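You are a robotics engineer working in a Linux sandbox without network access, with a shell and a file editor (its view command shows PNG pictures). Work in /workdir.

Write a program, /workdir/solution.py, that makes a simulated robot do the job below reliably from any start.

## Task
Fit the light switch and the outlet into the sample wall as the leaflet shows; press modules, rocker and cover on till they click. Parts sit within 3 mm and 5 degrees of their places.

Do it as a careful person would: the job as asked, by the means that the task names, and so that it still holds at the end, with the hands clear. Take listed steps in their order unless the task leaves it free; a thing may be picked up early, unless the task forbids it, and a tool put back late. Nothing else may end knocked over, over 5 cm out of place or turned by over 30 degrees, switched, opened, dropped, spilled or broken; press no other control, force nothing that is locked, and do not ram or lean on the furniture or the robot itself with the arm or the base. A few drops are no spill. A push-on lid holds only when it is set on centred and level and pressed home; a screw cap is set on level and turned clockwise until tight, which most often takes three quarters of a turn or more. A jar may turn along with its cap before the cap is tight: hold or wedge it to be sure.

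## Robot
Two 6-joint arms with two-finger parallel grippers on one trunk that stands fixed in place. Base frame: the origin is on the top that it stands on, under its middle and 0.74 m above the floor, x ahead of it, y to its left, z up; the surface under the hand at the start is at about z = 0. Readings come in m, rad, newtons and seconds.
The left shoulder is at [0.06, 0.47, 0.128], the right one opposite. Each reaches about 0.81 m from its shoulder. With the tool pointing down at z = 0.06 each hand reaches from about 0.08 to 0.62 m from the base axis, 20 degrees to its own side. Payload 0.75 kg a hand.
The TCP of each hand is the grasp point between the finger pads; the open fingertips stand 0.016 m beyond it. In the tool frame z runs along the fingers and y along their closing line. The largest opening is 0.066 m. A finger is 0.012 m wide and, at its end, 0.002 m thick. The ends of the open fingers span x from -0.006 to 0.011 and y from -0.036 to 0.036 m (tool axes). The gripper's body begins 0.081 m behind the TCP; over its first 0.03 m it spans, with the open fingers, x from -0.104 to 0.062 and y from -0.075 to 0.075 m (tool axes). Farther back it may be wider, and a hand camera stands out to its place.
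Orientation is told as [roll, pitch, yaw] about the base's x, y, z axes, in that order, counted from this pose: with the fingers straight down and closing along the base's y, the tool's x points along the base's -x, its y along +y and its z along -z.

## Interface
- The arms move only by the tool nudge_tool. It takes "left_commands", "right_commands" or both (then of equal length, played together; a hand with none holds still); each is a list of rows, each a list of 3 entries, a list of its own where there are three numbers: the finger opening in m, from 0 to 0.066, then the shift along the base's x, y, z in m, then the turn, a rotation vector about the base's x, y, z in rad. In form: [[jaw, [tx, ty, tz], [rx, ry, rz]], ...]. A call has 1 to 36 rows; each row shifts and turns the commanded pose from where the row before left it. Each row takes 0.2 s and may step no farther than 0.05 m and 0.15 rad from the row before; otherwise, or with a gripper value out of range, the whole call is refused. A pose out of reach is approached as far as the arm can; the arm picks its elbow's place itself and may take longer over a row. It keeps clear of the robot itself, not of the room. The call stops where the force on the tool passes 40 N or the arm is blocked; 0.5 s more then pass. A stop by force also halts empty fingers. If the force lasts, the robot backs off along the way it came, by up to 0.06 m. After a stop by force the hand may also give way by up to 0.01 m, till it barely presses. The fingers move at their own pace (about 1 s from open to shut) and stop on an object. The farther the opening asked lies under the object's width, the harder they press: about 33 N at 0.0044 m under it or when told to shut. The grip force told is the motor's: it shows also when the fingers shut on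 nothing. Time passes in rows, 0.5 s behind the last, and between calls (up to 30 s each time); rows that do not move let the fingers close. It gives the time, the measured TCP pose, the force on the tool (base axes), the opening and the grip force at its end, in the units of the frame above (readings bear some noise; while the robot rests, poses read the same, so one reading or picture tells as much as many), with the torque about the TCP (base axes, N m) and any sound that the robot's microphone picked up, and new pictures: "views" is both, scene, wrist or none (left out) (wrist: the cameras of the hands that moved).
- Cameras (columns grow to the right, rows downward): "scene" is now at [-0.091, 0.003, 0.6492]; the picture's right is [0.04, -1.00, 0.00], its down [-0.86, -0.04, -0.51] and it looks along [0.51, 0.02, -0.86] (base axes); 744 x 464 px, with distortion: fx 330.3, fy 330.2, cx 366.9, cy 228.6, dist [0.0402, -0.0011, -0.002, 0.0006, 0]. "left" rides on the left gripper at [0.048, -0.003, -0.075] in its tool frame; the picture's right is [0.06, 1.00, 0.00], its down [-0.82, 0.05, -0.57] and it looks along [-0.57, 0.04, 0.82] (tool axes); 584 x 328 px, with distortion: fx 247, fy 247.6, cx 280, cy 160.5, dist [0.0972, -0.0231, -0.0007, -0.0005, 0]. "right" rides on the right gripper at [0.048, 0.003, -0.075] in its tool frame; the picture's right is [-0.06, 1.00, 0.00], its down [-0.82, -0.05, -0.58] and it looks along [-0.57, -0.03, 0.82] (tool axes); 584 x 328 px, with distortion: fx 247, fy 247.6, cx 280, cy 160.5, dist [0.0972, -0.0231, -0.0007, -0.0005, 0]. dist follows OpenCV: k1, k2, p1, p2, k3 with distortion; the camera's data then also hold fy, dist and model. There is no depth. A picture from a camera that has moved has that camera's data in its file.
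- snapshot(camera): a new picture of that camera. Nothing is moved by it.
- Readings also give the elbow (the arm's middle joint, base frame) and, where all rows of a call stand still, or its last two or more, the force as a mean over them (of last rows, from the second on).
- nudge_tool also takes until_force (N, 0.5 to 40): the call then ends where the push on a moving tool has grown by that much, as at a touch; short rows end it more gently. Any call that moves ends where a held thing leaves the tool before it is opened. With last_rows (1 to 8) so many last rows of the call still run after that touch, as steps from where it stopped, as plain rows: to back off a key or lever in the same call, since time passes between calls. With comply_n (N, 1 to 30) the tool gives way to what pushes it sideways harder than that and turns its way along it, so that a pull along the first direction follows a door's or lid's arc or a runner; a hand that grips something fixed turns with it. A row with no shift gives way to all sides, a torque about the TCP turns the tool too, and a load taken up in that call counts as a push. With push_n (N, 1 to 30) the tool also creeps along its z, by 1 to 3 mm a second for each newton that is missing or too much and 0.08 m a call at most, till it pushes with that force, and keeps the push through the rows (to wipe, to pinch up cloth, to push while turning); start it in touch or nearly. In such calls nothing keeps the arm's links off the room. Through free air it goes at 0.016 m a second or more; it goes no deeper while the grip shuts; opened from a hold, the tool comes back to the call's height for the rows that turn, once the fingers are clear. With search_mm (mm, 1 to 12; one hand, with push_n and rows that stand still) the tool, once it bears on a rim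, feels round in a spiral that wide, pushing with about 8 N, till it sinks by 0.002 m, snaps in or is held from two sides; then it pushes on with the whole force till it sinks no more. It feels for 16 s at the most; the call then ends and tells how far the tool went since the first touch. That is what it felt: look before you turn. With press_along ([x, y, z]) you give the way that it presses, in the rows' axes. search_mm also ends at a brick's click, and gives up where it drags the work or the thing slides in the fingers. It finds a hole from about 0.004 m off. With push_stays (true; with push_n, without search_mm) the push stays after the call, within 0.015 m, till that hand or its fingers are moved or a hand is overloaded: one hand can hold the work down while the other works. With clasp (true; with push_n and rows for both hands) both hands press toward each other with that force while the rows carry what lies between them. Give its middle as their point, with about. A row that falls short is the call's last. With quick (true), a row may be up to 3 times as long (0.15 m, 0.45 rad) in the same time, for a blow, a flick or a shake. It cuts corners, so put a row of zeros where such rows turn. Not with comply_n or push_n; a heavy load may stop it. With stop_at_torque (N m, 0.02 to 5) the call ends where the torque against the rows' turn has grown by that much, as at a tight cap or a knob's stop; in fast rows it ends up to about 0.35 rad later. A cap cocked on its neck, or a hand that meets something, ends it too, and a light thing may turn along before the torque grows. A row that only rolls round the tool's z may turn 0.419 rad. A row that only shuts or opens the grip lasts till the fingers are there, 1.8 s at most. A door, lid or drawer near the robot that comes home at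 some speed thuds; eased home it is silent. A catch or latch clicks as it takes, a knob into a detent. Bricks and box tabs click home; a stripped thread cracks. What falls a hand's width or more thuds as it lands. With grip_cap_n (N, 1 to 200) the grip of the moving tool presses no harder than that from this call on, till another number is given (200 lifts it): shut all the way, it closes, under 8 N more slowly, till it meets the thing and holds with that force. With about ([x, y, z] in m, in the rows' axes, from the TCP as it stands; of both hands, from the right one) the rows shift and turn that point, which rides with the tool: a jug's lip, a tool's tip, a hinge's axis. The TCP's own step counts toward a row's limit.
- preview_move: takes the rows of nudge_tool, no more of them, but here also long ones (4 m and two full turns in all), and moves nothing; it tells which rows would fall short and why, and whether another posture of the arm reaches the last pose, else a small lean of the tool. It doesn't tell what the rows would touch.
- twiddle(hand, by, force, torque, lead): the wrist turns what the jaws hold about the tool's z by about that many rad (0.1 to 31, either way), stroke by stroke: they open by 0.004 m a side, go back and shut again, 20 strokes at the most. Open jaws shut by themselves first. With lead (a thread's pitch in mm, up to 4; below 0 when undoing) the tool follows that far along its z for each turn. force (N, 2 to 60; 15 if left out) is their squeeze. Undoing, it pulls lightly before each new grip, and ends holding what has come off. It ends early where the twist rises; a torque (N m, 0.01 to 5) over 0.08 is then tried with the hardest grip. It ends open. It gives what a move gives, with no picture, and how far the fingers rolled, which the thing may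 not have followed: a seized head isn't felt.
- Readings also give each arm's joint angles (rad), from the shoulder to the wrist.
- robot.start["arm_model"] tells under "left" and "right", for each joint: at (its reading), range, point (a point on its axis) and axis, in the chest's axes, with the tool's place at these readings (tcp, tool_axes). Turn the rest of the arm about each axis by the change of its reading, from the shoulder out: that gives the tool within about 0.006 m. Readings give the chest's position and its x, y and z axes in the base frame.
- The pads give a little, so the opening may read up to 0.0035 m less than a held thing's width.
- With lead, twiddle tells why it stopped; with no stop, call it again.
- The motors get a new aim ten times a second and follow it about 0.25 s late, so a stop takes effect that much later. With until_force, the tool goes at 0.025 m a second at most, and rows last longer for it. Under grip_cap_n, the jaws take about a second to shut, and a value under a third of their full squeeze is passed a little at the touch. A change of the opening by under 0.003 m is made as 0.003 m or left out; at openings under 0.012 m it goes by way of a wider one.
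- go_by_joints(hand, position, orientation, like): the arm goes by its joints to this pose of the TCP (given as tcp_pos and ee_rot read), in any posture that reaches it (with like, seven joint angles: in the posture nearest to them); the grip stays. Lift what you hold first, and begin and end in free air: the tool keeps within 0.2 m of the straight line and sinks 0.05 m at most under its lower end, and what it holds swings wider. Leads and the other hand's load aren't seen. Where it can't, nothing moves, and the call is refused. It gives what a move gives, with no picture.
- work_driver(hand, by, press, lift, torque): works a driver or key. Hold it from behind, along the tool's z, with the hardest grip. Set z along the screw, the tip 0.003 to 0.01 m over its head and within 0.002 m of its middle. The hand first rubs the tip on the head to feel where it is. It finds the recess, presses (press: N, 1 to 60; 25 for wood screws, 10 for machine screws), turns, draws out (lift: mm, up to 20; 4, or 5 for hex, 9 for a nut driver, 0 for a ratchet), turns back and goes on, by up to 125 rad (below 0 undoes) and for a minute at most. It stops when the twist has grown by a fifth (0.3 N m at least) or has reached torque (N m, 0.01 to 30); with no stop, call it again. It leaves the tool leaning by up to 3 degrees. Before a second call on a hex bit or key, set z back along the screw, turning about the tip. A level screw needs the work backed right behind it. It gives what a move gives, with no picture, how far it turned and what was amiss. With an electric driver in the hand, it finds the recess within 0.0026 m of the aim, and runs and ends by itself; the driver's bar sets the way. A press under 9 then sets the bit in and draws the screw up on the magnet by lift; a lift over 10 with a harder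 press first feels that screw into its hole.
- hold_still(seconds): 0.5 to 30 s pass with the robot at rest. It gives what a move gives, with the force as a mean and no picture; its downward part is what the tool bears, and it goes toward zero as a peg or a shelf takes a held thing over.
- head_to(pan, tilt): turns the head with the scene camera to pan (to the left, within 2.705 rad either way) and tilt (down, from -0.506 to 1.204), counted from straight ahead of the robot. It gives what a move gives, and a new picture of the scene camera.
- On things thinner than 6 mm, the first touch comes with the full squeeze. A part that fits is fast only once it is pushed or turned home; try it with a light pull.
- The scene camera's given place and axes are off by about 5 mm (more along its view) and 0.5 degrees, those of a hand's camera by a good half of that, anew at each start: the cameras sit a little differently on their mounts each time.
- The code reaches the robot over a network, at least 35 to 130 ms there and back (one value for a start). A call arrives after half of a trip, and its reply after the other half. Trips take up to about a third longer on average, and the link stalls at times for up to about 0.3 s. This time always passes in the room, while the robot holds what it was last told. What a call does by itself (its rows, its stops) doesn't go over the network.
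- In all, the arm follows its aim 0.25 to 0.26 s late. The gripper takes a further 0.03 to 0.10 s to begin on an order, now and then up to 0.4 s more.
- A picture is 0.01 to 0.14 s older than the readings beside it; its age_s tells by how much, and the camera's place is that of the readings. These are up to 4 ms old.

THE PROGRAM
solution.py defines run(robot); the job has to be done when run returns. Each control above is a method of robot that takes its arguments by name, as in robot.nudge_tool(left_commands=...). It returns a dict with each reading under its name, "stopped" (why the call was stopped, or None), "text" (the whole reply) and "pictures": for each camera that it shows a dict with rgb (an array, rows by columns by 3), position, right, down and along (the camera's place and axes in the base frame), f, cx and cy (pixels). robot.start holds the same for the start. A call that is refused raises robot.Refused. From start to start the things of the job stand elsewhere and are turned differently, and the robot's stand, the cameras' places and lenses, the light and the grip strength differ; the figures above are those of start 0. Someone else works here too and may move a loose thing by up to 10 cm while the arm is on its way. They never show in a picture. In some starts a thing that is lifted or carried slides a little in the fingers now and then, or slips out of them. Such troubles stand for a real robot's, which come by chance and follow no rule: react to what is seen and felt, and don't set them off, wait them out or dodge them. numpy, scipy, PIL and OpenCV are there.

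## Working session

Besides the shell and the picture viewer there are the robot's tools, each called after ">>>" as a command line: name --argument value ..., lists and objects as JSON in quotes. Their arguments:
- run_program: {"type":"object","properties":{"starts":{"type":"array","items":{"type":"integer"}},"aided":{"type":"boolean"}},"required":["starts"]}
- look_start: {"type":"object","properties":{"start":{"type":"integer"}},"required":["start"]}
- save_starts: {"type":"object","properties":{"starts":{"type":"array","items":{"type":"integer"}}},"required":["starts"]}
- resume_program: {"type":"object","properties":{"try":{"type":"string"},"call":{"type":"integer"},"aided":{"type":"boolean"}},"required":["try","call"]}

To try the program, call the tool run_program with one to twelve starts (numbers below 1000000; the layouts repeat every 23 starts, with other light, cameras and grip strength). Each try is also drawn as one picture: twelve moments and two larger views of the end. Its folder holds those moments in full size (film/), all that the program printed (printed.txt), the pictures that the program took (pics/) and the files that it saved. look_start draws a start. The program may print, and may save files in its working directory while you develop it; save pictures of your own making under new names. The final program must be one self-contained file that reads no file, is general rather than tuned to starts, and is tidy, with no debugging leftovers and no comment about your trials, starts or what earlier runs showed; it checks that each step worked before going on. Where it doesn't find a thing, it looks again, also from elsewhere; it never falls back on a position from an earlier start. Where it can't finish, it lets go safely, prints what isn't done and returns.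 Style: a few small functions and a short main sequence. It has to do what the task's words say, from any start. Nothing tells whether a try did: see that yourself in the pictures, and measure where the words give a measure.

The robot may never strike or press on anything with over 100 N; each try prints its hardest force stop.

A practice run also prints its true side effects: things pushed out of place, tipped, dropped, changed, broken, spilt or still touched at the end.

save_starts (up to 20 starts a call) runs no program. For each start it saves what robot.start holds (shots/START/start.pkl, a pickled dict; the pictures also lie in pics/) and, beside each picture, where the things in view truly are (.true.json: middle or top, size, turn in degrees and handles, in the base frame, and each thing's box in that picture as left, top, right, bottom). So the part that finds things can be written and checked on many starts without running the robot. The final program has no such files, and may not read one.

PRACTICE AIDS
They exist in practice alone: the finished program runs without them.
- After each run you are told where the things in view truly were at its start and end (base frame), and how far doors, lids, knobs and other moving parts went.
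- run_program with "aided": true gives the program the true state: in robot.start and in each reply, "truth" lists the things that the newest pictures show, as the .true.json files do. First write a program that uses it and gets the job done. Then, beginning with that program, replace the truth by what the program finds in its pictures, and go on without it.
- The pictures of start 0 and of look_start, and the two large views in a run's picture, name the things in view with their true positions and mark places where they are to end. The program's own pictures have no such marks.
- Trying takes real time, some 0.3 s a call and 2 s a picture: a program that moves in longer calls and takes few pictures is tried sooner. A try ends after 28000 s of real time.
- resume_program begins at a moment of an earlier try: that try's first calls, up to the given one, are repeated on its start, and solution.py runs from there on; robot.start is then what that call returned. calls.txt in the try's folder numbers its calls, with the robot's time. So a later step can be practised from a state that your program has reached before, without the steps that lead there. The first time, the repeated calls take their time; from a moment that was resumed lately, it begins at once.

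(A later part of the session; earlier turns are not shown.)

```bash
cd /workdir && wc -l src/* && cat src/a_geom.py src/b_vision.py
```

```text
  246 src/a_geom.py
  224 src/b_vision.py
  226 src/c_hand.py
  132 src/d_bench.py
  280 src/e_steps.py
 1108 total
"""Fit the light switch and the outlet into the sample wall, in the leaflet's order.

The scene camera finds the things roughly. All fine work is steered by the hand
cameras: outlines of the wall and the parts are fitted to each picture, so a part
is lined up with its seat whatever the arm's own readings say.
Poses are 4 x 4 matrices in metres; the shapes below are given in millimetres.
"""
from dataclasses import dataclass, replace

import cv2
import numpy as np
from numpy.linalg import inv, norm
from scipy.spatial.transform import Rotation

MM, DEG = 1e-3, np.pi / 180


class Trouble(Exception):
    """A step did not work out and has to be tried afresh."""


class Stopped(Trouble):
    """The robot ended a move early."""


# ---------------------------------------------------------------- poses

def pose(position=(0, 0, 0), yaw=0.0, turn=None):
    T = np.eye(4)
    T[:3, 3] = position
    T[:3, :3] = Rotation.from_rotvec((0, 0, yaw) if turn is None else turn).as_matrix()
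    return T


def up(height):
    return pose((0, 0, height))


def apply(T, points):
    return points @ T[:3, :3].T + T[:3, 3]


def turn_of(T):
    return Rotation.from_matrix(T[:3, :3]).as_rotvec()


def yaw_of(T):
    return np.arctan2(T[1, 0] - T[0, 1], T[0, 0] + T[1, 1])


def tilt_of(T):
    return np.arccos(min(T[2, 2], 1.0))


def wrap(angle, period=2 * np.pi):
    return (angle + period / 2) % period - period / 2


def levelled(T, height):
    return pose((T[0, 3], T[1, 3], height), yaw_of(T))


def difference(a, b):
    """Shift and turn, in base axes, that lead from pose a to pose b."""
    return np.r_[b[:3, 3] - a[:3, 3], turn_of(b @ inv(a))]


def displaced(T, change):
    """Pose T after a shift and a turn in base axes."""
    return pose(T[:3, 3] + change[:3], turn=change[3:]) @ pose(turn=turn_of(T))


# ---------------------------------------------------------------- shapes
# An edge point is a row: place, direction (the inside lies to its left), the range
# of slants at which it shows (above 0: seen from its outside), and how the inside
# differs from the outside in brightness and blueness.

ALWAYS, FACING, AVERTED = (-99, 99), (0, 99), (-99, 0)
BLUER, WARMER, DARKER, BRIGHTER, RED, BRASS = (0, 1), (0, -1), (-1, 0), (1, 0), (-1, -0.5), (0.5, -0.5)


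def line(a, b, contrast, shows=ALWAYS, step=2.0):
    a, b = np.array(a, float), np.array(b, float)
    count = max(int(norm(b - a) / step), 1)
    places = a + np.outer((np.arange(count) + 0.5) / count, b - a)
    return np.c_[places * MM, np.tile([*(b - a) / norm(b - a), *shows, *contrast], (count, 1))]


def rectangle(half, z, contrast, shows=ALWAYS, at=(0, 0), corner=3.0, step=2.0):
    (w, h), (x, y), c = half, at, corner
    sides = [(c - w, -h, w - c, -h), (w, c - h, w, h - c), (w - c, h, c - w, h), (-w, h - c, -w, c - h)]
    return np.vstack([line((x + x0, y + y0, z), (x + x1, y + y1, z), contrast, shows, step)
                      for x0, y0, x1, y1 in sides])


def slab(half, bottom, top, contrast, **options):
    """Outline of a block: the lower edges of its near sides, the upper of its far ones."""
    return np.vstack([rectangle(half, bottom, contrast, FACING, **options),
                      rectangle(half, top, contrast, AVERTED, **options)])


def trough(half, top, valley, contrast, shows):
    """Outline of a square top that dips to a valley along x."""
    h, near_top = half, top - (top - valley) * 3 / half
    sides = [((3 - h, -h, top), (h - 3, -h, top)), ((h, 3 - h, near_top), (h, 0, valley)),
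             ((h, 0, valley), (h, h - 3, near_top))]
    return np.vstack([line(*np.multiply(ends, (s, s, 1)), contrast, shows) for s in (1, -1) for ends in sides])


def circle(radius, z, contrast, at=(0, 0), count=12):
    angles = np.arange(count) * 2 * np.pi / count
    c, s = np.cos(angles), np.sin(angles)
    return np.c_[(at[0] + radius * c) * MM, (at[1] + radius * s) * MM, np.full(count, z * MM),
                 -s, c, np.tile([0, *ALWAYS, *contrast], (count, 1))]


def block(half, bottom, top, at=(0, 0)):
    return np.array([[at[0] - half[0], at[1] - half[1], bottom], [at[0] + half[0], at[1] + half[1], top]]) * MM


def box_area(w, h, x0=0):
    """Area of a box, or of the two boxes at -x0 and x0."""
    return lambda x, y: (abs(abs(x) - x0) < w) & (abs(y) < h)


def band_area(w, h, width):
    return lambda x, y: box_area(w + width, h + width)(x, y) & ~box_area(w, h)(x, y)


def ring(outer, inner, bottom, top):
    """Blocks round an oblong well."""
    (w, h), (x, y) = np.subtract(outer, inner) / 2, np.add(outer, inner) / 2
    bars = [bar for side in (1, -1) for bar in (((outer[0], h), (0, side * y)), ((w, outer[1]), (side * x, 0)))]
    return [block(half, bottom, top, at) for half, at in bars]


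@dataclass(eq=False)
class Thing:
    """Its x runs along the wall's long side when it is fitted; z = 0 is its foot."""
    name: str
    half: tuple             # half length and width
    top: float              # height
    rim: list               # edges against the background, with their contrast on wood
    marks: list             # edges within it
    blocks: list            # its body
    patches: list           # (colour, area) as seen from above
    foot: list = ()         # more rim edges, which vanish once it is fitted
    key: list = ()          # edges that tell its x from its y
    grip_z: float = 0       # height of the fingertips on it
    grip_widths: tuple = ()  # width between the fingers along its y and its x, 0 if unfit
    seat: tuple = ()        # place of its foot on the wall
    entry: float = 0        # height over the seat at which it meets the opening's rim
    hover: float = 0        # height over the seat at which it is lined up
    lean: tuple = (0, 0)    # tilt about x and y, in degrees, that lets one corner enter first
    aside: float = 0        # shift along x and y that keeps that corner off the rim
    depth: float = 0        # how far past the rim it goes while it is held
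    press_at: tuple = ()    # opening and height of the fingertips that press it home

    def edges(self, on_wood=True):
        rim = np.vstack([*self.rim, *self.foot])
        rim[:, 8:] *= on_wood
        return np.vstack([rim, *self.marks, *self.key])


WALL_HEIGHT = 0.0525
BAYS = ((-35.5, 0), (35.5, 0))
LETTERING = (
    [line((x + s * 0.95, -58 - s * 2.5, 0), (x + s * 0.95, -58 + s * 2.5, 0), DARKER, step=1.6)
     for x in (-38.65, -32.95, -18.25, -12.25, 21.8, 27.5, 33.15, 38.65, 46.25, 56.75) for s in (-1, 1)]
    + [line((x + 3, -53.6, 0), (x - 3, -53.6, 0), DARKER, step=1.2) for x in (-32.9, 33.1, 48.7, 56.7)])
SLOTS = [rectangle((6, 1.4), 27.7, DARKER, at=(0, y), corner=0.5) for y in (-30.1, 30.1)]
MODULE = dict(half=(35, 35), top=36, rim=[slab((35, 35), 27, 27.7, BLUER, corner=4)],
              grip_z=28.7, grip_widths=(46, 48), entry=26, hover=31, depth=4, press_at=(55, 27.7))

WALL = Thing(
    "wall", (120, 75), 0,
    rim=[slab((119.8, 74.9), -12.5, 0, BLUER, step=4)],
    marks=[*[rectangle((26.4, 23.4), 0, RED, at=bay, corner=5) for bay in BAYS], *LETTERING,
           *[circle(3.8, 0, DARKER, (x, y)) for x in (-103.1, 103.1) for y in (-50, 50)]],
    blocks=[block((120, 75), -WALL_HEIGHT / MM, 0)],
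    patches=[("pale", band_area(68, 30, 42)), ("red", box_area(22, 16, 35.5)), ("wood", band_area(126, 81, 10))])
SWITCH = Thing(
    "switch module", **MODULE, seat=(-35.5, 0, -26.1),
    marks=[slab((23.9, 23), 27.7, 34.6, BLUER)], key=[rectangle((11.1, 14.1), 36, WARMER, corner=2), *SLOTS],
    blocks=[block((35, 35), 26.5, 27.7), block((24, 23), 0, 35)],
    patches=[("blue", band_area(14, 14, 8)), ("neutral", band_area(25, 25, 7)), ("wood", band_area(40, 40, 8))])
OUTLET = Thing(
    "outlet module", **MODULE, seat=(35.5, 0, -26.1),
    marks=[slab((24, 23), 27.7, 35.1, DARKER)],
    key=[*[circle(3.5, 19.8, BRASS, (x, 0), 16) for x in (-9.5, 9.5)], *SLOTS],
    blocks=[*ring((35, 35), 23, 26.5, 27.7), *ring((24, 23), 17.5, 0, 35)],
    patches=[("dark", box_area(21, 21)), ("neutral", band_area(25, 25, 7)), ("wood", band_area(40, 40, 8))])
FRAME = Thing(
    "frame", (76, 40.5), 10.5,
    rim=[slab((76, 40.4), 0, 10.2, BLUER, corner=5, step=3)],
    foot=[rectangle(half, z, WARMER, shows, at=bay) for bay in BAYS for half, z, shows in
          (((24.5, 23.5), 0, AVERTED), ((24.5, 23.5), 2.1, FACING), ((27.9, 27.9), 10.5, (0.65, 99)))],
    marks=[rectangle((27.9, 27.9), 10.5, DARKER, (-99, 0.2), at=bay) for bay in BAYS],
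    blocks=[*ring((76, 40.5), (63.5, 28), 0, 10.5), block((7.5, 28), 0, 10.5),
            *ring((64, 28), (60, 23.5), 0, 2.6), block((11, 28), 0, 2.6)],
    patches=[("neutral", band_area(65, 30, 9)), ("neutral", box_area(6, 28)), ("wood", box_area(18, 18, 35.5)),
             ("wood", band_area(84, 48, 8))],
    grip_z=4.8, grip_widths=(0, 15), seat=(0, 0, 1.8), entry=7.1, hover=14.5, lean=(2.5, 0.8), aside=1.5, depth=4)
ROCKER = Thing(
    "rocker", (27.5, 27.5), 11,
    rim=[trough(27.5, 11, 9.05, BLUER, AVERTED)], foot=[rectangle((27.5, 27.5), 0, BLUER, FACING)],
    marks=[trough(27.5, 11, 9.05, BRIGHTER, (0.4, 99))],
    key=[rectangle((15.1, 0.8), 9.6, RED, corner=0.5)], blocks=[block((27.5, 27.5), 0, 9.5)],
    patches=[("pale", box_area(15, 15)), ("pale", band_area(17, 17, 8)), ("wood", band_area(33, 33, 8))],
    grip_z=5, grip_widths=(55, 55), seat=(-35.5, 0, 4), entry=8.3, hover=16, lean=(3, 3), aside=-1.5,
    depth=2, press_at=(20, 11))
COVER = Thing(
    "cover", (27.5, 27.5), 20,
    rim=[rectangle((27.5, 27.5), 20, BLUER, AVERTED)], foot=[rectangle((27.3, 27.3), 10.8, BLUER, FACING)],
    marks=[rectangle((27.5, 27.5), 20, BRIGHTER, (0.4, 99)), circle(19.1, 20, DARKER, count=40)],
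    key=[circle(2.5, 2, DARKER, (x, 0), 10) for x in (-9.5, 9.5)],
    blocks=[*ring((27.5, 27.5), 18.5, 11, 20), block((17, 17), 0, 1)],
    patches=[("grey", box_area(12, 12)), ("pale", band_area(19, 19, 7)), ("wood", band_area(33, 33, 8))],
    grip_z=15, grip_widths=(55, 55), seat=(35.5, 0, -6), entry=7.3, hover=20, lean=(1.5, 1.5), aside=-0.7,
    depth=2, press_at=(44, 20))
PARTS = (SWITCH, OUTLET, FRAME, ROCKER, COVER)


def wall_with(parts):
    """The wall with these parts in their seats, as one thing."""
    marks, blocks = list(WALL.marks), []
    for part in parts:
        covered = FRAME in parts and part in (SWITCH, OUTLET)
        edges = np.vstack(part.key) if covered else replace(part, foot=()).edges(on_wood=False)
        marks.append(edges + np.r_[part.seat, np.zeros(7)] * MM)
        blocks += [corners + np.array(part.seat) * MM for corners in part.blocks]
    return replace(WALL, marks=marks, blocks=blocks)


def finger_edges(opening):
    """Outline of the fingertips from the hand camera; x points away from the camera."""
    edges = []
    for side in (1, -1):
        y = opening / MM / 2
        for ends, step in ((((-3.5, y, 0), (3.5, y, 0)), 0.5),
                           (((5.7, y + 0.2, 2), (15.6, y + 2.9, 30)), 2),
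                           (((-9.55, y + 10.6, 22), (-5.4, y + 2.4, 2)), 1.5)):
            a, b = (np.array(ends) * (1, side, 1))[::side]
            edges.append(line(a, b, DARKER, step=step))
    return np.vstack(edges)


# ---------------------------------------------------------------- seeing

def tones(colours):
    """Brightness and blueness on a log scale, which shadows and colour casts only shift."""
    c = np.maximum(colours, 0) + 8
    return np.stack([np.log(c.mean(-1)), np.log(c[..., 2] / c[..., 0])], -1)


def hidden(points, eye, blocks, margin):
    """Which points have one of the blocks, grown by a margin, between them and the eye."""
    result = np.zeros(len(points), bool)
    ray = eye - points + 1e-9
    for low, high in blocks:
        a, b = (low - (margin, margin, 0) - points) / ray, (high + margin - points) / ray
        result |= np.maximum(a, b).min(1) > np.maximum(np.minimum(a, b).max(1), 0.004)
    return result


def camera_pose(picture):
    T = pose(picture["position"])
    axes = np.transpose([picture["right"], picture["down"], picture["along"]])
    T[:3, :3] = Rotation.from_matrix(axes).as_matrix()
    return T


class View:
    """A picture with its camera; `blind` marks pixels that must not be trusted."""

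    def __init__(self, picture, camera=None):
        self.pose = camera_pose(picture) if camera is None else camera
        self.image = cv2.GaussianBlur(picture["rgb"].astype(np.float32), (0, 0), 0.7)
        self.focus = np.array([picture["f"], picture.get("fy", picture["f"])])
        self.centre = np.array([picture["cx"], picture["cy"]])
        self.lens = picture.get("dist", np.zeros(5))
        self.size = np.array(self.image.shape[1::-1])
        self.blind = np.ones(self.image.shape[:2], np.uint8)
        self.blind[3:-3, 3:-3] = 0

    def pixels(self, T, points):
        """Pixels of points that are given in the frame T."""
        p = apply(inv(self.pose) @ T, points)
        x, y = (p[..., i] / np.maximum(p[..., 2], 1e-3) for i in (0, 1))
        k1, k2, p1, p2, k3 = self.lens
        r = np.minimum(x * x + y * y, 2.5)
        gain = 1 + r * (k1 + r * (k2 + r * k3))
        return self.centre + self.focus * np.stack([x * gain + 2 * p1 * x * y + p2 * (r + 2 * x * x),
                                                    y * gain + 2 * p2 * x * y + p1 * (r + 2 * y * y)], -1)

    def lookup(self, layer, pixels):
        index = np.clip(pixels + 0.5, 0, self.size - 1).astype(int)
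        return layer[index[..., 1], index[..., 0]]

    def colours(self, pixels):
        grid = pixels.astype(np.float32)
        return cv2.remap(self.image, grid[..., 0], grid[..., 1], cv2.INTER_CUBIC, borderMode=cv2.BORDER_REPLICATE)

    def ignore(self, T, corners, margin=4):
        """Distrust the pixels of the convex body with these corners."""
        hull = cv2.convexHull(np.clip(self.pixels(T, corners), -4000, 4000).astype(np.int32))
        cv2.fillPoly(self.blind, [hull], 1)
        cv2.polylines(self.blind, [hull], True, 1, 2 * margin)

    def outline(self, T, edges):
        """Pixels of edge points, with the directions along and out of the edge."""
        at = self.pixels(T, edges[:, :3])
        along = self.pixels(T, edges[:, :3] + 1e-4 * edges[:, 3:6]) - at
        along /= norm(along, axis=1, keepdims=True) + 1e-12
        return at, along, np.c_[-along[:, 1], along[:, 0]]

    def visible(self, T, edges, blocks=(), cover=None):
        """Which edge points should show; `cover` is a (thing, pose) that may hide them."""
        points, eye = edges[:, :3], (inv(T) @ self.pose)[:3, 3]
        slant = np.cross(eye - points, edges[:, 3:6])[:, 2] / (eye - points)[:, 2]
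        seen = (edges[:, 6] <= slant) & (slant <= edges[:, 7]) & ~hidden(points, eye, blocks, -0.6 * MM)
        if cover:
            into = inv(cover[1])
            seen &= ~hidden(apply(into @ T, points), (into @ self.pose)[:3, 3], cover[0].blocks, 1.5 * MM)
        return seen & (self.lookup(self.blind, self.pixels(T, points)) == 0)


def contrast_of(step, edges):
    """How well steps of tone agree with the contrast that each edge should have."""
    return np.where(edges[..., 8:].any(-1), (step * edges[..., 8:]).sum(-1), 0.8 * norm(step, axis=-1))


def match_edges(view, T, edges, reach):
    """For each edge point, the step of the right contrast within `reach` pixels of it."""
    at, along, out = view.outline(T, edges)
    offsets = np.arange(-reach - 2, reach + 2.01, 0.5)
    across = at[:, None] + out[:, None] * offsets[:, None]
    profile = np.mean([view.colours(across + k * along[:, None]) for k in (-1, 0, 1)], 0)
    slope = norm(profile[:, 4:-2] - profile[:, 2:-4], axis=2)
    before, here, after = slope[:, :-2], slope[:, 1:-1], slope[:, 2:]
    tone = tones(profile)
    contrast = contrast_of(tone[:, :-8] - tone[:, 8:], edges[:, None])
    offsets = offsets[4:-4]
    score = np.minimum(contrast, 0.6) * np.sqrt(here) * np.exp(-(offsets / reach) ** 2)
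    score *= (here >= before) & (here > after) & (here > 2.5) & (contrast > 0.12)
    best = np.arange(len(edges)), score.argmax(1)
    bend = np.minimum(before[best] - 2 * here[best] + after[best], -1e-6)
    offset = offsets[best[1]] + 0.25 * (before[best] - after[best]) / bend
    return at + out * offset[:, None], out, score[best] > 0


@dataclass
class Fit:
    pose: np.ndarray
    seen: np.ndarray        # edge points that should show
    found: np.ndarray       # those that do, within a pixel
    spread: np.ndarray      # uncertainty of the shift and the turn

    @property
    def share(self):
        return self.found.sum() / max(self.seen.sum(), 30)


def fit_edges(view, edges, guess, doubt, blocks=(), cover=None, reaches=(6, 4, 2.5, 2), pivot=0.0):
    """Refine a pose until the edges lie on the picture's; `doubt` is the guess's, in mm and degrees."""
    stiffness = np.diag(1 / (np.array(doubt) * np.repeat([MM, DEG], 3)) ** 2)
    centre, T = up(pivot), guess
    found, normal = np.zeros(len(edges), bool), stiffness

    def moved(change):
        return T @ centre @ pose(change[:3], turn=change[3:]) @ inv(centre)

    for reach in reaches:
        seen = view.visible(T, edges, blocks, cover)
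        if not seen.any():
            break
        target, out, matched = match_edges(view, T, edges[seen], reach)
        index, target, out = np.flatnonzero(seen)[matched], target[matched], out[matched]

        def miss(place):
            return ((view.pixels(place, edges[index, :3]) - target) * out).sum(1)

        for narrowing in (1, 1.5, 2, 2.5):
            error = miss(T)
            slopes = np.transpose([miss(moved(d)) - error for d in np.eye(6) * 1e-5]) / 1e-5
            scale = max(0.4 * reach / narrowing, 0.4)
            weight = (2 * scale * (1 + (error / scale) ** 2)) ** -2.0
            drift = difference(np.eye(4), inv(guess @ centre) @ T @ centre)
            normal = slopes.T @ (slopes * weight[:, None]) + stiffness
            T = moved(-np.linalg.solve(normal, slopes.T @ (weight * error) + stiffness @ drift))
        found[:] = False
        found[index] = abs(miss(T)) < 1
    return Fit(T, seen, found & seen, np.sqrt(np.diag(inv(normal))))


def search_edges(view, edges, guess, span, rise, turn=0, count=1):
    """The few distinct poses on a grid round the guess at which the edges have the most contrast."""
    edges = edges[::len(edges) // 120 + 1]
    tone = cv2.GaussianBlur(tones(view.image), (0, 0), 1.5)
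    steps = [np.arange(-(reach // 2), reach // 2 + 1) * 2 * MM for reach in (span, span, rise)]
    shifts = np.stack(np.meshgrid(*steps), -1).reshape(-1, 3)
    turned = [guess @ pose(yaw=yaw * 2 * DEG) for yaw in range(-(turn // 2), turn // 2 + 1)]
    scores = []
    for T in turned:
        out = 3.5 * view.outline(T, edges)[2]
        at = view.pixels(T, edges[:, :3] + shifts[:, None])
        contrast = contrast_of(view.lookup(tone, at - out) - view.lookup(tone, at + out), edges)
        scores.append((np.clip(contrast, -0.1, 0.5) * (view.lookup(view.blind, at) == 0)).sum(1))
    scores, best = np.array(scores), []
    for _ in range(count):
        k, i = np.unravel_index(scores.argmax(), scores.shape)
        best.append(turned[k] @ pose(shifts[i]))
        scores[:, norm(shifts - shifts[i], axis=1) < 3.5 * MM] = -np.inf
    return best


def track(view, thing, guess, doubt=(4, 4, 4, 2, 2, 3), span=0, rise=0, turn=6, cover=None, on_wood=True):
    """Fit a thing near its guessed pose; if that fails, search over `span` and `rise` mm and `turn` degrees."""
    edges = thing.edges(on_wood)

    def fit(start):
        return fit_edges(view, edges, start, doubt, thing.blocks, cover, pivot=thing.top * MM)

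    fits = [fit(guess)]
    if span and fits[0].share < 0.9:
        shown = edges[view.visible(guess, edges, thing.blocks, cover)]
        fits += map(fit, search_edges(view, shown, guess, span, rise, turn, count=4) if len(shown) else [])
    best = max(fits, key=lambda f: f.share + 0.05 * (f is fits[0]))
    return max(best, fit(best.pose), key=lambda f: f.share) if best.share < 0.9 else best


CELL = 0.0025
TABLE = np.stack(np.meshgrid(np.arange(-0.12, 0.62, CELL), np.arange(-0.64, 0.64, CELL), [0.0]), -1)[:, :, 0]


def colour_maps(view, height):
    """Where each kind of colour lies on a level plane, judged against the table's wood."""
    at = view.pixels(up(height), TABLE)
    known = view.lookup(view.blind, at) == 0
    tone = tones(view.colours(np.clip(at, -1, view.size)))
    warm = known & (abs(tone[..., 1] + 0.72) < 0.27) & (tone[..., 0] > 4)
    bright, blue = np.moveaxis(tone - (np.median(tone[warm], 0) if warm.any() else 0), -1, 0)

    def above(value, limit, blur):
        return np.clip((value - limit) / blur + 0.5, 0, 1) * known

    neutral = above(blue, 0.22, 0.2)
    plain = neutral * above(-blue, -0.68, 0.15)
    return {"wood": above(-abs(blue), -0.22, 0.2), "red": above(-blue, 0.3, 0.2), "blue": above(blue, 0.66, 0.2),
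            "neutral": neutral, "pale": plain * above(bright, 0.1, 0.25), "grey": plain * above(-bright, -0.25, 0.2),
            "dark": above(-bright, 0.15, 0.25) * above(blue, 0.12, 0.2) * above(-blue, -0.72, 0.15)}


def spot(view, thing, base=0.0, allowed=True):
    """Best place for a thing's colour patches in a picture, as (score, pose)."""
    maps = colour_maps(view, base + 0.85 * thing.top * MM)
    reach = np.ceil((np.hypot(*thing.half) + 22) * MM / CELL)
    x, y = np.meshgrid(*[np.arange(-reach, reach + 1) * CELL / MM] * 2)
    yaws = np.arange(-135, -44, 3) if thing is WALL else np.arange(0, 180, 5) if thing is FRAME else np.arange(0, 90, 6)
    best = (0.0, None)
    for yaw in yaws * DEG:
        score = np.ones(TABLE.shape[:2]) * allowed
        for colour, area in thing.patches:
            inside = area(x * np.cos(yaw) + y * np.sin(yaw), y * np.cos(yaw) - x * np.sin(yaw))
            score *= cv2.filter2D(maps[colour].astype(np.float32), -1, inside / np.float32(inside.sum()),
                                  borderType=cv2.BORDER_CONSTANT)
        if score.max() > best[0]:
            best = (score.max(), up(base) @ pose(TABLE.reshape(-1, 3)[score.argmax()], yaw))
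    return best
```

```bash
cd /workdir && cat src/c_hand.py src/d_bench.py
```

```text
# ---------------------------------------------------------------- moving
# A hand's pose is that of the point between its fingertips, with z up the fingers,
# y along their closing line and the camera on the side of -x.

TIP = pose((-0.0045, 0, -0.0153))
OPEN = 0.066
JOINTS = [0, 1, 3, 4, 5, 6]                             # the joints that move
SHOULDER, WRIST = 1, [3, 4, 5]                          # of these, the ones that move finely
FINE = [SHOULDER, *WRIST]
FRICTION = np.array([4.5, 7, 7.5, 1, 1, 3]) * 1e-3      # rad by which a joint trails its command
STIFFNESS = np.array([43, 265, 227, 78, 37, 10])        # N m per rad


class Arm:
    """Geometry of one arm."""

    def __init__(self, start, side):
        model, chest = start["arm_model"][side], start["chest position"]
        self.rest = np.array(model["at"])[JOINTS]
        self.pivots = np.array(model["point"])[JOINTS] + chest
        self.axes = np.array(model["axis"])[JOINTS]
        self.axes /= norm(self.axes, axis=1, keepdims=True)
        axes = Rotation.from_matrix(np.transpose(model["tool_axes"]) * (-1, 1, -1))
        self.rest_pose = pose(np.add(model["tcp"], chest), turn=axes.as_rotvec()) @ TIP
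        self.shoulder = self.pivots[1]

    def chain(self, angles):
        """The hand's pose at these joint angles, and how it changes with each."""
        T, pivots, axes = np.eye(4), [], []
        for pivot, axis, change in zip(self.pivots, self.axes, angles - self.rest):
            pivots.append(apply(T, pivot))
            axes.append(T[:3, :3] @ axis)
            T = T @ pose(pivot, turn=axis * change) @ pose(-pivot)
        T = T @ self.rest_pose
        return T, np.c_[np.cross(axes, T[:3, 3] - pivots), axes].T

    def solve(self, goal, angles):
        for _ in range(6):
            T, slopes = self.chain(angles)
            error = difference(T, goal)
            if norm(error) < 1e-5:
                break
            step = np.linalg.solve(slopes.T @ slopes + 1e-5 * np.eye(6), slopes.T @ error)
            angles = angles + step * min(1, 0.4 / norm(step))
            angles[2] = max(angles[2], 0.1)
        return angles

    def stretch(self, position):
        """Distance from shoulder to wrist with the fingertips at this position, pointing down."""
        return norm(np.add(position, (0, 0, 0.2153)) - self.shoulder)

    def bearing(self, position):
        return np.arctan2(position[1] - self.shoulder[1], position[0] - self.shoulder[0])

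    def twist(self, T):
        return wrap(yaw_of(T) - self.bearing(T[:3, 3]))

    def path(self, start, goal, step):
        """Poses along a straight line, turning the way that keeps the wrist off its end stop."""
        ends = [np.r_[T[:3, 3], self.twist(T), turn_of(pose(yaw=-yaw_of(T)) @ T)] for T in (start, goal)]
        change = ends[1] - ends[0]
        turn = change[3] + self.bearing(goal[:3, 3]) - self.bearing(start[:3, 3])
        count = int(max(norm(change[:3]) / step, np.hypot(turn, norm(change[4:])) / 0.1)) + 1
        return [pose(p[:3], p[3] + self.bearing(p)) @ pose(turn=p[4:])
                for p in np.linspace(*ends, count + 1)[1:]]


class Hand(Arm):
    def __init__(self, robot, side):
        super().__init__(robot.start, side)
        self.robot, self.side = robot, side
        self.error = np.zeros(6)        # true pose against the read one
        self.wall_error = None          # the same when it was last over the wall
        self.lead = np.zeros(6)         # command against the joints
        self.opening, self.view, self.mount = OPEN, None, None
        self.part, self.held = None, None       # what it holds, and where
        self.clicked = False
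        self.read(robot.start)

    def read(self, reply):
        self.reply = reply
        turn = Rotation.from_euler("xyz", reply[f"{self.side}_ee_rot"]).as_rotvec()
        self.reading = pose(reply[f"{self.side}_tcp_pos"], turn=turn) @ TIP
        self.angles = self.solve(self.reading, np.array(reply[f"{self.side}_joint angles"])[JOINTS])
        self.width = reply[f"{self.side}_grip_width"]
        self.load = reply.get(f"{self.side}_mean force", reply[f"{self.side}_force"])[2]
        self.clicked |= any(word in str(reply.get("heard")) for word in ("snap", "click"))
        if reply.get("heard") or reply.get("stopped"): note("  !!", self.side, reply.get("heard"), reply.get("stopped"), reply["clock"]) #D
        if self.side in reply["pictures"] and self.mount is not None:
            self.view = View(reply["pictures"][self.side], self.pose @ self.mount)
            self.mask_fingers()

    @property
    def pose(self):
        return displaced(self.reading, self.error)

    @property
    def cargo(self):
        """Pose of the held part, or of the empty hand."""
        return self.pose @ self.held if self.part else self.pose

    def correct(self, seen, known):
        """Learn where the hand truly is from a thing that is seen off its known pose."""
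        self.error = difference(self.reading, known @ inv(seen) @ self.pose)
        self.view.pose = self.pose @ self.mount

    def calibrate(self):
        """Find the camera's true place on the hand from the fingertips in its newest picture."""
        view, edges = View(self.reply["pictures"][self.side]), finger_edges(self.width)
        guess = search_edges(view, edges, self.reading, span=8, rise=10)[0]
        fit = fit_edges(view, edges, guess, (3, 3, 3, 0.3, 0.3, 0.3))
        self.mount = inv(fit.pose) @ view.pose
        note('calibrate', self.side, fit.share) #D
        return fit.share > 0.8

    def mask_fingers(self):
        y = self.width / MM / 2
        tip = [(-5, y, 0), (5, y, 0), (-5, y + 1.6, 0), (-17, y + 26, 60), (26, y + 5, 60), (26, y + 26, 60)]
        root = [(-14, y + 14, 45), (-14, y + 70, 45), (60, y + 70, 75), (60, y + 6, 75), (21, y + 4, 45)]
        for corners in (tip, root):
            for side in (1, -1):
                self.view.ignore(self.pose, np.array(corners) * (1, side, 1) * MM)

    def rows(self, commands):
        """Rows that go through these joint commands, split where a step is too long."""
        poses, rows = [self.chain(angles)[0] @ inv(TIP) for angles in commands], []
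        for step in map(difference, poses, poses[1:]):
            count = int(max(norm(step[:3]) / 0.048, norm(step[3:]) / 0.145)) + 1
            rows += [[self.opening, (step[:3] / count).tolist(), (step[3:] / count).tolist()]] * count
        return rows

    def send(self, commands, look=False, pause=0, slack=FRICTION):
        """Take the command through these joint angles; a lead beyond `slack` counts as sag."""
        rows = self.rows([self.angles + self.lead, *commands])
        rows += [[self.opening, [0.0] * 3, [0.0] * 3]] * max(pause, look)
        aim = commands[-1] if commands else self.angles + self.lead
        for first in range(0, len(rows), 36):
            views = "wrist" if look and first + 36 >= len(rows) else "none"
            self.read(self.robot.nudge_tool(**{f"{self.side}_commands": rows[first:first + 36]}, views=views))
            if self.reply["stopped"]:
                self.lead = np.zeros(6)
                raise Stopped(self.reply["stopped"])
        self.lead = np.clip(aim - self.angles, -slack, slack)

    def plan(self, goals, step=0.03):
        """Joint commands that lead through the goals, each joint ahead by as much as it trails."""
        commands, angles, lead, here = [], self.angles, self.lead, self.reading
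        for goal in goals:
            goal = displaced(goal, -self.error)
            for point in self.path(here, goal, step):
                change = self.solve(point, angles) - angles
                ahead = np.where(abs(change) > 0.003, np.sign(change) * FRICTION, np.clip(lead, -FRICTION, FRICTION))
                if not commands and norm(ahead - lead) > 0.005:
                    commands.append(angles + 0.8 * ahead + 0.2 * lead)
                angles, lead = angles + change, ahead
                commands.append(angles + lead)
            here = goal
        return commands

    def move(self, *goals, look=False, step=0.03):
        self.send(self.plan(goals, step), look)

    def look(self):
        self.send([], look=True)

    def grip(self, opening):
        self.opening = float(min(opening, OPEN))
        self.send([], pause=2)

    def miss(self, goal):
        """Shift and turn that the held part, or the empty hand, still needs to be at the goal."""
        return difference(self.cargo, goal)

    def carry(self, *goals, **options):
        self.move(*[goal @ inv(self.held) if self.part else goal for goal in goals], **options)

    def fine(self, shift, turn):
        """Changes of the shoulder and the wrist that shift the cargo and turn it about the upright."""
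        slopes, change = self.chain(self.angles)[1], np.zeros(6)
        slopes[:3] += np.cross(slopes[3:].T, self.cargo[:3, 3] - self.pose[:3, 3]).T
        change[FINE] = np.linalg.solve(slopes[[0, 1, 2, 5]][:, FINE], [*shift, turn])
        return change

    def trim(self, goal, sink=0.0):
        """Take out a small error with the wrist and sink with the shoulder; the other joints move in jerks."""
        miss = self.miss(goal)
        change = self.fine((*0.7 * miss[:2], -sink), miss[5])
        lead = self.lead + change
        lead[WRIST] = np.clip(lead[WRIST], -0.02, 0.02)
        if sink:
            way = np.sign(change[SHOULDER])
            lead[SHOULDER] = way * max(FRICTION[SHOULDER], way * self.lead[SHOULDER]) + change[SHOULDER]
        self.send([self.angles + lead], slack=np.inf)

    def wiggle(self, axes, sink):
        """Sway the wrist to all sides while the shoulder sinks; the first push goes along both level axes."""
        phase = np.arange(12) * np.pi / 6
        sways = np.c_[np.cos(3 * phase), np.cos(2 * phase), np.sin(4 * phase)] * (2.8 * MM, 2.8 * MM, 0.7 * DEG)
        sways = [sways[0], *sways, np.zeros(3)]
        self.send([self.angles + self.lead + self.fine((*axes @ sway[:2], -down), sway[2])
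                   for sway, down in zip(sways, np.linspace(0, sink, len(sways)))], slack=np.inf)

    def settle(self, goal, sideways=0.7 * MM, upright=2.5 * MM):
        """Bring the held part, or the empty hand, to the goal by the readings."""
        for attempt in range(9):
            miss = self.miss(goal)
            if attempt < 6 and (abs(miss[2]) > upright or norm(miss[:2]) > 3 * MM or norm(miss[3:5]) > 1.1 * DEG):
                self.carry(goal, step=0.008)
            elif norm(miss[:2]) > sideways or abs(miss[5]) > 0.35 * DEG:
                self.trim(goal)
            else:
                break
        note("    settle", attempt, self.miss(goal) * U) #D

    def press(self, force):
        """Bear down with this force. Bending the joints by their stiffness keeps the tips from sliding off."""
        for _ in range(3):
            if self.clicked or self.load > force - 2:
                break
            bend = self.chain(self.angles)[1][2] / STIFFNESS * (self.load - force)
            self.send([self.angles + self.lead + bend * share for share in np.arange(1, 6) / 5], pause=3, slack=np.inf)
            note("    press", force, round(self.load, 1), self.reply[self.side + "_force"], self.cargo[:3, 3] * 1e3, turn_of(pose(yaw=-yaw_of(self.cargo)) @ self.cargo) / DEG, self.clicked) #D

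    def ease(self):
        self.send([self.angles + self.lead * share for share in (0.6, 0.3, 0)])

# ---------------------------------------------------------------- the table

REACH = 0.588           # greatest stretch at which an arm still works well
TRAVEL = 0.11           # height of the empty fingertips on their way
CARRY = 0.09            # height of a part's foot on its way
QUARTER = np.pi / 2
PANS = (0.0, 0.6, -0.6)
LOOKOUTS = ((0.32, 0.08), (0.17, 0.15), (0.3, 0.3))     # of the left hand; the right one's are opposite


def gap(points, T, half):
    """Level distance of points from a box's footprint; below 0 inside it."""
    return (abs(apply(inv(T), points)[..., :2]) - np.array(half) * MM).max(-1)


def footprint(T, back, front, side):
    """Points that fill a level rectangle, given in mm about the pose T."""
    x, y = np.meshgrid(np.linspace(-back, front, 9), np.linspace(-side, side, 17))
    return apply(T, np.c_[x.ravel(), y.ravel(), 0 * x.ravel()] * MM)


class Bench:
    """The robot's hands, and what is known of the things on the table."""

    def __init__(self, robot):
        self.robot = robot
        self.hands = [Hand(robot, side) for side in ("left", "right")]
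        self.wall = None        # pose of the wall's top
        self.loose = {}         # where the loose parts were last seen
        self.fitted = []
        self.clutter = None     # where the table is neither bare nor taken by a known thing

    def seat(self, part):
        return self.wall @ pose(np.array(part.seat) * MM)

    def park(self, hand):
        rest = pose((0.3, 0.85 * hand.shoulder[1], 0.24))
        if norm(hand.miss(rest)[:3]) > 0.04:
            hand.move(levelled(hand.pose, max(hand.pose[2, 3], TRAVEL)), rest)

    def other(self, hand):
        return self.hands[1 - self.hands.index(hand)]

    def make_way(self, hand):
        self.park(self.other(hand))

    def survey(self, pan=0.0, tilt=1.1):
        """Look at the whole table with the arms out of the way."""
        for hand in self.hands:
            self.park(hand)
        view = View(self.robot.head_to(pan=pan, tilt=tilt)["pictures"]["scene"])
        if self.wall is None:
            score, guess = spot(view, WALL, WALL_HEIGHT)
            if score < 0.3:
                return
            self.wall = levelled(track(view, WALL, guess, (8, 8, 1, 0.3, 0.3, 3)).pose, WALL_HEIGHT)
        self.loose = {}
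        self.spot_parts(view)
        self.clutter = (colour_maps(view, 0)["wood"] < 0.5) & (gap(TABLE, self.wall, WALL.half) > 0.05)
        for part, T in self.loose.items():
            self.clutter &= gap(TABLE, T, part.half) > 0.035

    def spot_parts(self, view):
        """Note the missing parts that this picture shows on the table."""
        beside_wall = gap(TABLE, self.wall, WALL.half) > 0.015
        for part in PARTS:
            if part not in self.fitted and part not in self.loose:
                score, T = spot(view, part, allowed=beside_wall)
                note("spot", part.name, round(float(score), 2), T is not None and T[:2, 3] * 1e3) #D
                if score > 0.4:
                    self.loose[part] = T

    def seek(self, part):
        """Look for a part with the head, turned several ways, and then from above with each hand."""
        for pan in PANS:
            if part not in self.loose:
                self.survey(pan)
        for hand in self.hands:
            for x, y in LOOKOUTS:
                if part not in self.loose:
                    self.make_way(hand)
                    hand.move(pose((x, y * np.sign(hand.shoulder[1]), 0.2)), look=True)
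                    self.spot_parts(hand.view)
        if part not in self.loose:
            raise Trouble(f"the {part.name} is not in sight")

    def clutter_at(self, points):
        cells = np.clip((points - TABLE[0, 0])[:, :2] / CELL, 0, np.array(TABLE.shape[1::-1]) - 1).astype(int)
        return self.clutter[cells[:, 1], cells[:, 0]].mean()

    def clearance(self, T, opening, part):
        """Level gap between the fingers at pose T and the wall or the other parts."""
        gaps = []
        for thing, place in [(WALL, self.wall), *self.loose.items()]:
            depth = (place[2, 3] - T[2, 3]) / MM + thing.top
            if thing is not part and depth > -3:
                fingers = footprint(T, 5 + 0.2 * depth, 5 + 0.35 * depth, opening / MM / 2 + 2 + 0.45 * depth)
                gaps.append(gap(fingers, place, thing.half).min())
        return min(gaps, default=1.0)

    def grasp(self, hand, part, T):
        """The best of the hand's poses on a part that lies at T, and the opening for it."""
        options = []
        for quarter in range(4):
            width = part.grip_widths[quarter % 2] * MM
            grasp, opening = pose((0, 0, part.grip_z * MM), quarter * QUARTER), min(width + 0.014, OPEN)
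            twist = abs(hand.twist(T @ grasp))
            if width and twist < 160 * DEG:
                tight = max(0.012 - self.clearance(T @ grasp, opening, part), 0)
                body = footprint(T @ grasp, 85, 115, 85)
                cost = 200 * tight + 10 * self.clutter_at(body) + 0.2 * twist + 0.25 * (quarter % 2)
                options.append((cost, grasp, opening))
        return min(options, key=lambda option: option[0])[1:]

    def stretch(self, hand, part, T):
        """How far the arm must stretch to carry a part over the place T."""
        return hand.stretch((*T[:2, 3], CARRY + part.grip_z * MM))

    def relay_place(self, part):
        """A bare place on the table that both hands reach."""
        def cost(T):
            area = footprint(T, part.half[0] + 15, part.half[0] + 15, part.half[1] + 15)
            room = min(gap(area, place, thing.half).min()
                       for thing, place in [(WALL, self.wall), *self.loose.items()] if thing is not part)
            stretch = max(self.stretch(hand, part, T) for hand in self.hands)
            body = footprint(T, 110, 110, 110)
            return (100 * max(0.02 - room, 0) + 200 * max(stretch - REACH + 0.01, 0) + stretch
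                    + 10 * self.clutter_at(area) + 5 * self.clutter_at(body))

        return min((pose((x, y, 0), yaw_of(self.wall)) for x in np.arange(0.12, 0.36, 0.01)
                    for y in np.arange(-0.12, 0.121, 0.01)), key=cost)
```

```bash
cd /workdir && cat src/e_steps.py dev/exp7.py dev/hook.py dev/build.sh
```

```text
# ---------------------------------------------------------------- picking

def see_loose(bench, hand, part, span, turns=(0,)):
    """Where the part lies on the table in the hand's newest picture, turned by one of the turns."""
    guess = bench.loose[part]
    fits = [track(hand.view, part, guess @ pose(yaw=turn), (6, 6, 5, 1.5, 1.5, 5), span, cover=(WALL, bench.wall))
            for turn in turns]
    count = sum(map(len, part.key))
    fit = max(fits, key=lambda f: f.share + key_share(f, count))
    note("  see", part.name, [(round(float(f.share), 2), round(float(key_share(f, count)), 2)) for f in fits], difference(guess, fit.pose) * U) #D
    if fit.share < 0.65 or tilt_of(fit.pose) > 7 * DEG:
        raise Trouble(f"the {part.name} is not where it was seen")
    if any(key_share(fit, count) - key_share(f, count) < 0.3 for f in fits if f is not fit):
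        raise Trouble(f"the marks on the {part.name} are not clear")
    hand.correct(fit.pose, levelled(fit.pose, 0))
    bench.loose[part] = levelled(fit.pose, 0)
    return bench.loose[part]


def key_share(fit, count):
    return fit.found[-count:].sum() / max(fit.seen[-count:].sum(), 8)


def inspect(bench, hand, part):
    """Take a close look at a loose part."""
    T = bench.loose[part]
    grasp = bench.grasp(hand, part, T)[0]
    above = levelled(T @ grasp @ pose((-0.01, 0, 0)), part.top * MM + 0.07)
    hand.opening = OPEN
    hand.move(levelled(hand.pose, max(hand.pose[2, 3], TRAVEL)), levelled(above, TRAVEL), above, look=True)
    see_loose(bench, hand, part, 26, (0, QUARTER) if part.key else (0,))


def see_held(hand, on_wood=False):
    """Where the part sits in the fingers in the newest picture; it may have slid."""
    fits = []
    for lean in (0, 8, -8):
        guess = hand.pose @ pose(turn=(0, lean * DEG, 0)) @ hand.held
        fits.append(track(hand.view, hand.part, guess, (1.5, 1.5, 2, 2, 2, 1.5), 4, 8, 2, on_wood=on_wood))
        if fits[-1].share > 0.7:
            break
    fit = max(fits, key=lambda f: f.share)
    note("  held", round(fit.share, 2), difference(hand.held, inv(hand.pose) @ fit.pose) * U, (inv(hand.pose) @ fit.pose)[:3, 3] * 1e3) #D
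    if fit.share < 0.5:
        raise Trouble(f"the {hand.part.name} is not seen in the fingers")
    hand.held = inv(hand.pose) @ fit.pose


def pick(bench, hand, part):
    bench.make_way(hand)
    inspect(bench, hand, part)
    T = bench.loose[part]
    grasp, hand.opening = bench.grasp(hand, part, T)
    over = up((part.top - part.grip_z + 9) * MM)
    hand.move(levelled(T @ grasp, hand.pose[2, 3]), over @ T @ grasp, look=True)
    T = see_loose(bench, hand, part, 10)
    hand.settle(over @ T @ grasp, 1 * MM, 4 * MM)
    hand.move(up(0.002) @ T @ grasp, step=0.005, look=True)
    T = see_loose(bench, hand, part, 4)
    hand.settle(T @ grasp, 1.5 * MM, 1.2 * MM)
    hand.grip(0)
    width = part.grip_widths[round(yaw_of(grasp) / QUARTER) % 2] * MM
    note("  width", hand.width, width) #D
    if abs(hand.width + 0.001 - width) > 0.003:
        raise Trouble(f"the fingers missed the {part.name}")
    offset = (inv(hand.pose) @ T)[:3, 3] * (1, 0, 1)
    hand.part, hand.held = part, pose(offset, -yaw_of(grasp))
    hand.move(up(0.02) @ hand.pose, step=0.01, look=True)
    see_held(hand, on_wood=True)


def let_go(hand):
    """Open the fingers a little and draw them straight up."""
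    if hand.part:
        hand.grip(hand.width + 0.011)
    hand.part = None
    hand.move(up(0.015) @ hand.pose, step=0.008)


def nearest_turn(hand, T):
    """Of a place and the same turned by half, the one that is easier for the wrist."""
    return min((T, T @ pose(yaw=np.pi)), key=lambda S: abs(hand.twist(S @ inv(hand.held))))


def put_down(bench, hand, place):
    part, place = hand.part, nearest_turn(hand, place)
    hand.carry(levelled(hand.cargo, CARRY), up(CARRY) @ place, up(0.022) @ place)
    lower(hand, place, -15, firmness=5, step=4 * MM)
    hand.ease()
    let_go(hand)
    bench.loose[part] = place


def fetch(bench, part):
    """Get the part into a hand that reaches its seat, by way of the other hand if need be."""
    def stretch(hand, *places):
        return max(bench.stretch(hand, part, T) for T in places)

    hand = min(bench.hands, key=lambda h: stretch(h, bench.loose[part], bench.seat(part)))
    relay = stretch(hand, bench.loose[part], bench.seat(part)) > REACH
    if relay:
        hand = min(bench.hands, key=lambda h: stretch(h, bench.loose[part]))
    note("fetch", part.name, hand.side, relay, round(stretch(hand, bench.loose[part]), 3), round(stretch(hand, bench.seat(part)), 3), hand.reply["clock"]) #D
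    pick(bench, hand, part)
    if relay:
        put_down(bench, hand, bench.relay_place(part))
        hand = bench.other(hand)
        pick(bench, hand, part)
    return hand


# ---------------------------------------------------------------- fitting

def see_wall(bench, hand, span=6, cover=None):
    """Learn from the newest picture where the hand truly is over the wall."""
    cover = (hand.part, hand.cargo) if hand.part else cover
    doubt = (8, 8, 6, 2.5, 2.5, 4) if span > 6 else (2, 2, 2, 0.7, 0.7, 1)
    fit = track(hand.view, wall_with(bench.fitted), bench.wall, doubt, span, cover=cover)
    note("  wall", round(fit.share, 2), fit.seen.sum(), difference(bench.wall, fit.pose) * U, fit.spread * U) #D
    if fit.share < 0.5:
        raise Trouble("the wall is not seen from the hand")
    hand.correct(fit.pose, bench.wall)
    hand.wall_error = hand.error


def meet_wall(bench, hand):
    """Look at the wall with the empty hand, so that it finds its way there with a part."""
    side = np.sign(hand.shoulder[1])
    bench.make_way(hand)
    hand.move(bench.wall @ pose((-0.1 * side, 0, 0.075), np.pi * (side < 0)), look=True)
    see_wall(bench, hand, span=26)


def height(hand, seat):
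    return -hand.miss(seat)[2] / MM


def line_up(bench, hand, goal):
    """Bring the held part to the goal over the wall, going by the pictures."""
    for _ in range(4):
        hand.settle(goal, 1.2 * MM)
        hand.look()
        see_held(hand)
        see_wall(bench, hand)
        note("    off", hand.miss(goal) * U) #D
        if norm(hand.miss(goal)[:2]) < 2 * MM and abs(height(hand, goal)) < 3.5:
            break
    hand.settle(goal, 0.6 * MM, 4 * MM)


def lower(hand, goal, floor, firmness=8, step=2 * MM):
    """Sink in small steps, keeping to the goal's axis, until `floor` mm over it or until held up."""
    stalls = 0
    while height(hand, goal) > floor and stalls < (2 if hand.load > firmness else 7):
        before = height(hand, goal)
        hand.trim(goal, sink=step)
        stalls = stalls + 1 if before - height(hand, goal) < 0.5 else 0
        note("    lower", hand.miss(goal) * U, hand.reply[hand.side + "_force"], round(hand.lead[1] * 1e3)) #D


def work_in(hand, seat):
    """Dip the part's low corner into the opening, then push and wiggle until the rest follows."""
    part = hand.part
    inside = part.entry - part.depth
    lower(hand, leaning(part, seat), part.entry + 1.3 if part.aside else inside, firmness=3)
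    if height(hand, seat) > inside:
        hand.trim(seat)
    for _ in range(8):
        if height(hand, seat) <= inside or hand.load > 11:
            break
        hand.wiggle(seat[:2, :2] * (-1 if part is FRAME else 1), sink=1.5 * MM)
        note("    wiggle", (inv(seat) @ hand.cargo)[:3, 3] * 1e3, turn_of(inv(seat) @ hand.cargo) / DEG, hand.reply[hand.side + "_force"], round(hand.lead[1] * 1e3)) #D
    return height(hand, seat) < part.entry - part.depth / 2


def leaning(part, seat):
    """Pose in which the part is lowered to its seat, with the corner at +x, +y lowest."""
    return seat @ pose((part.aside * MM, part.aside * MM, 0), turn=np.array([-part.lean[0], part.lean[1], 0]) * DEG)


def insert(bench, hand):
    """Set the held part into its opening; where it catches on the rim, lift it and try again."""
    part = hand.part
    seat = nearest_turn(hand, bench.seat(part))
    start = up(part.hover * MM) @ leaning(part, seat)
    hand.carry(levelled(hand.cargo, max(hand.cargo[2, 3], CARRY)))
    hand.error = hand.wall_error
    hand.carry(levelled(seat, CARRY), look=True)
    see_held(hand)
    see_wall(bench, hand, span=12)
    for _ in range(5):
        hand.carry(start, step=0.006)
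        line_up(bench, hand, start)
        hand.clicked = False
        if work_in(hand, seat):
            return seat
        note("CAUGHT", part.name, hand.miss(seat) * U) #D
        hand.ease()
        hand.move(up(0.008) @ hand.pose, step=0.004)
    raise Trouble(f"the {part.name} does not go into its opening")


def press_home(hand, limit=35):
    """Press ever harder until it clicks."""
    for force in range(10, limit + 1, 5):
        hand.press(force)
    hand.ease()


def check(bench, hand, part, seat):
    """From above, see how far off its seat the part is."""
    hand.opening = OPEN
    hand.move(levelled(hand.pose, WALL_HEIGHT + 0.05), look=True)
    see_wall(bench, hand, span=8, cover=(part, seat))
    fit = track(hand.view, replace(part, foot=()), seat, span=6, rise=6, on_wood=False)
    note("  check", part.name, round(fit.share, 2), difference(seat, fit.pose) * U, fit.spread * U) #D
    return fit


def fit_part(bench, part):
    bench.seek(part)
    hand = fetch(bench, part)
    seat = insert(bench, hand)
    if part in (SWITCH, OUTLET):
        hand.carry(up(0.004) @ seat, step=0.005)
        lower(hand, seat, 0)
        press_home(hand)
    else:
        hand.ease()
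    let_go(hand)
    check(bench, hand, part, seat)
    if part is not FRAME and not hand.clicked:
        hand.opening = part.press_at[0] * MM
        top = levelled(pose(seat[:3, 3], yaw_of(hand.pose)), seat[2, 3] + part.press_at[1] * MM)
        hand.settle(up(0.009) @ top, 1 * MM, 2.5 * MM)
        lower(hand, top, -3)
        press_home(hand)
        let_go(hand)
        check(bench, hand, part, seat)
    bench.fitted.append(part)
    del bench.loose[part]
    note("FITTED", part.name, hand.clicked) #D


def clear_hands(bench):
    """Put down what is still held, and forget where the parts lay."""
    for hand in bench.hands:
        if hand.part and hand.width > 0.008:
            put_down(bench, hand, bench.relay_place(hand.part))
        elif hand.part:
            note("DROPPED", hand.part.name, hand.cargo[:3, 3] * 1e3) #D
            hand.part = None
            hand.opening = OPEN
            hand.look() #D
            _VIEWS[hand.view.n] = hand.view.picture #D
        hand.grip(OPEN)
    bench.loose = {}


def run(robot):
    bench = Bench(robot)
    for hand in bench.hands:
        hand.calibrate()
    bench.survey()
    for hand in bench.hands:
        meet_wall(bench, hand)
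    for part in PARTS:
        for attempt in range(4):
            try:
                fit_part(bench, part)
                break
            except Trouble as trouble:
                print("TROUBLE", trouble)
                clear_hands(bench)
        else:
            break
    for hand in bench.hands:
        bench.park(hand)
    print([p.name for p in bench.fitted])

_insert=insert
def insert(bench, hand):
    part=hand.part
    if part in (SWITCH,OUTLET): return _insert(bench,hand)
    seat = nearest_turn(hand, bench.seat(part))
    hand.carry(levelled(hand.cargo, CARRY)); hand.error = hand.wall_error
    hand.carry(levelled(seat, CARRY), look=True); see_held(hand); see_wall(bench, hand, span=12)
    base=(part.lean,part.aside)
    variants={FRAME:[base,((1.5,0),1.0)],ROCKER:[base,((1.5,1.5),-1)],COVER:[base,((3,3),-1.5)]}[part]
    for part.lean,part.aside in variants:
        for err in ((1,1),(-1,1),(-1,-1),(1,-1)):
            aim=seat@pose((err[0]*0.5*MM,err[1]*0.5*MM,0))
            start=up(part.hover*MM)@leaning(part,aim)
            hand.carry(start,step=0.006); line_up(bench,hand,start); t=hand.reply['clock']
            ok=work_in(hand,aim)
            note('TRIAL',part.name,part.lean,err,ok,round(part.entry-height(hand,seat),1),(inv(seat)@hand.cargo)[:2,3]*1e3,round(hand.reply['clock']-t))
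            hand.ease()
            for _ in range(8):
                if height(hand,seat)>part.entry+3: break
                hand.trim(seat,sink=-4*MM)
    part.lean,part.aside=base
    return _insert(bench,hand)

# ---- development logging
import pickle as _pk, time as _t
np.set_printoptions(linewidth=200,suppress=True,precision=2)
U=np.repeat([1/MM,1/DEG],3)
_LOG=[]; _VIEWS={}; _track=track; _vinit=View.__init__; _N=[0]; _NOTES=[]; _print=print
def note(*a): _NOTES.append(f'[{_N[0]}] '+' '.join(str(x) for x in a))
def print(*a): note(*a); _print(*a)
def _init(self,picture,camera=None):
    _vinit(self,picture,camera); self.picture=picture; _N[0]+=1; self.n=_N[0]
View.__init__=_init
def track(view,thing,guess,doubt=(4,4,4,2,2,3),span=0,rise=0,turn=6,cover=None,on_wood=True):
    f=_track(view,thing,guess,doubt,span,rise,turn,cover,on_wood)
    _VIEWS[view.n]=view.picture
    _LOG.append(dict(n=view.n,cam=view.pose.copy(),blind=np.packbits(view.blind),thing=thing.name,edges=thing.edges(on_wood),blocks=thing.blocks,guess=guess,pose=f.pose,seen=f.seen,found=f.found,spread=f.spread,doubt=doubt,span=span,on_wood=on_wood,cover=cover and (cover[0].name,cover[1])))
    return f
_run=run
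def run(robot):
    _NOTES.clear(); _LOG.clear(); _VIEWS.clear(); _N[0]=0; t=_t.time(); c=_t.process_time()
    try: _run(robot)
    finally:
        note('real',round(_t.time()-t),'cpu',round(_t.process_time()-c))
        _pk.dump((_LOG,_VIEWS),open('log.pkl','wb')); open('notes.txt','w').write('\n'.join(_NOTES)+'\n')
#!/bin/bash
# build.sh [experiment]  -> solution.py with dev logging ; build.sh final -> clean
cd /workdir
if [ "$1" = final ]; then cat src/[a-z]_*.py | grep -v '#D$' > solution.py; else cat src/[a-z]_*.py $1 dev/hook.py > solution.py; fi
python3 -m py_compile solution.py
```

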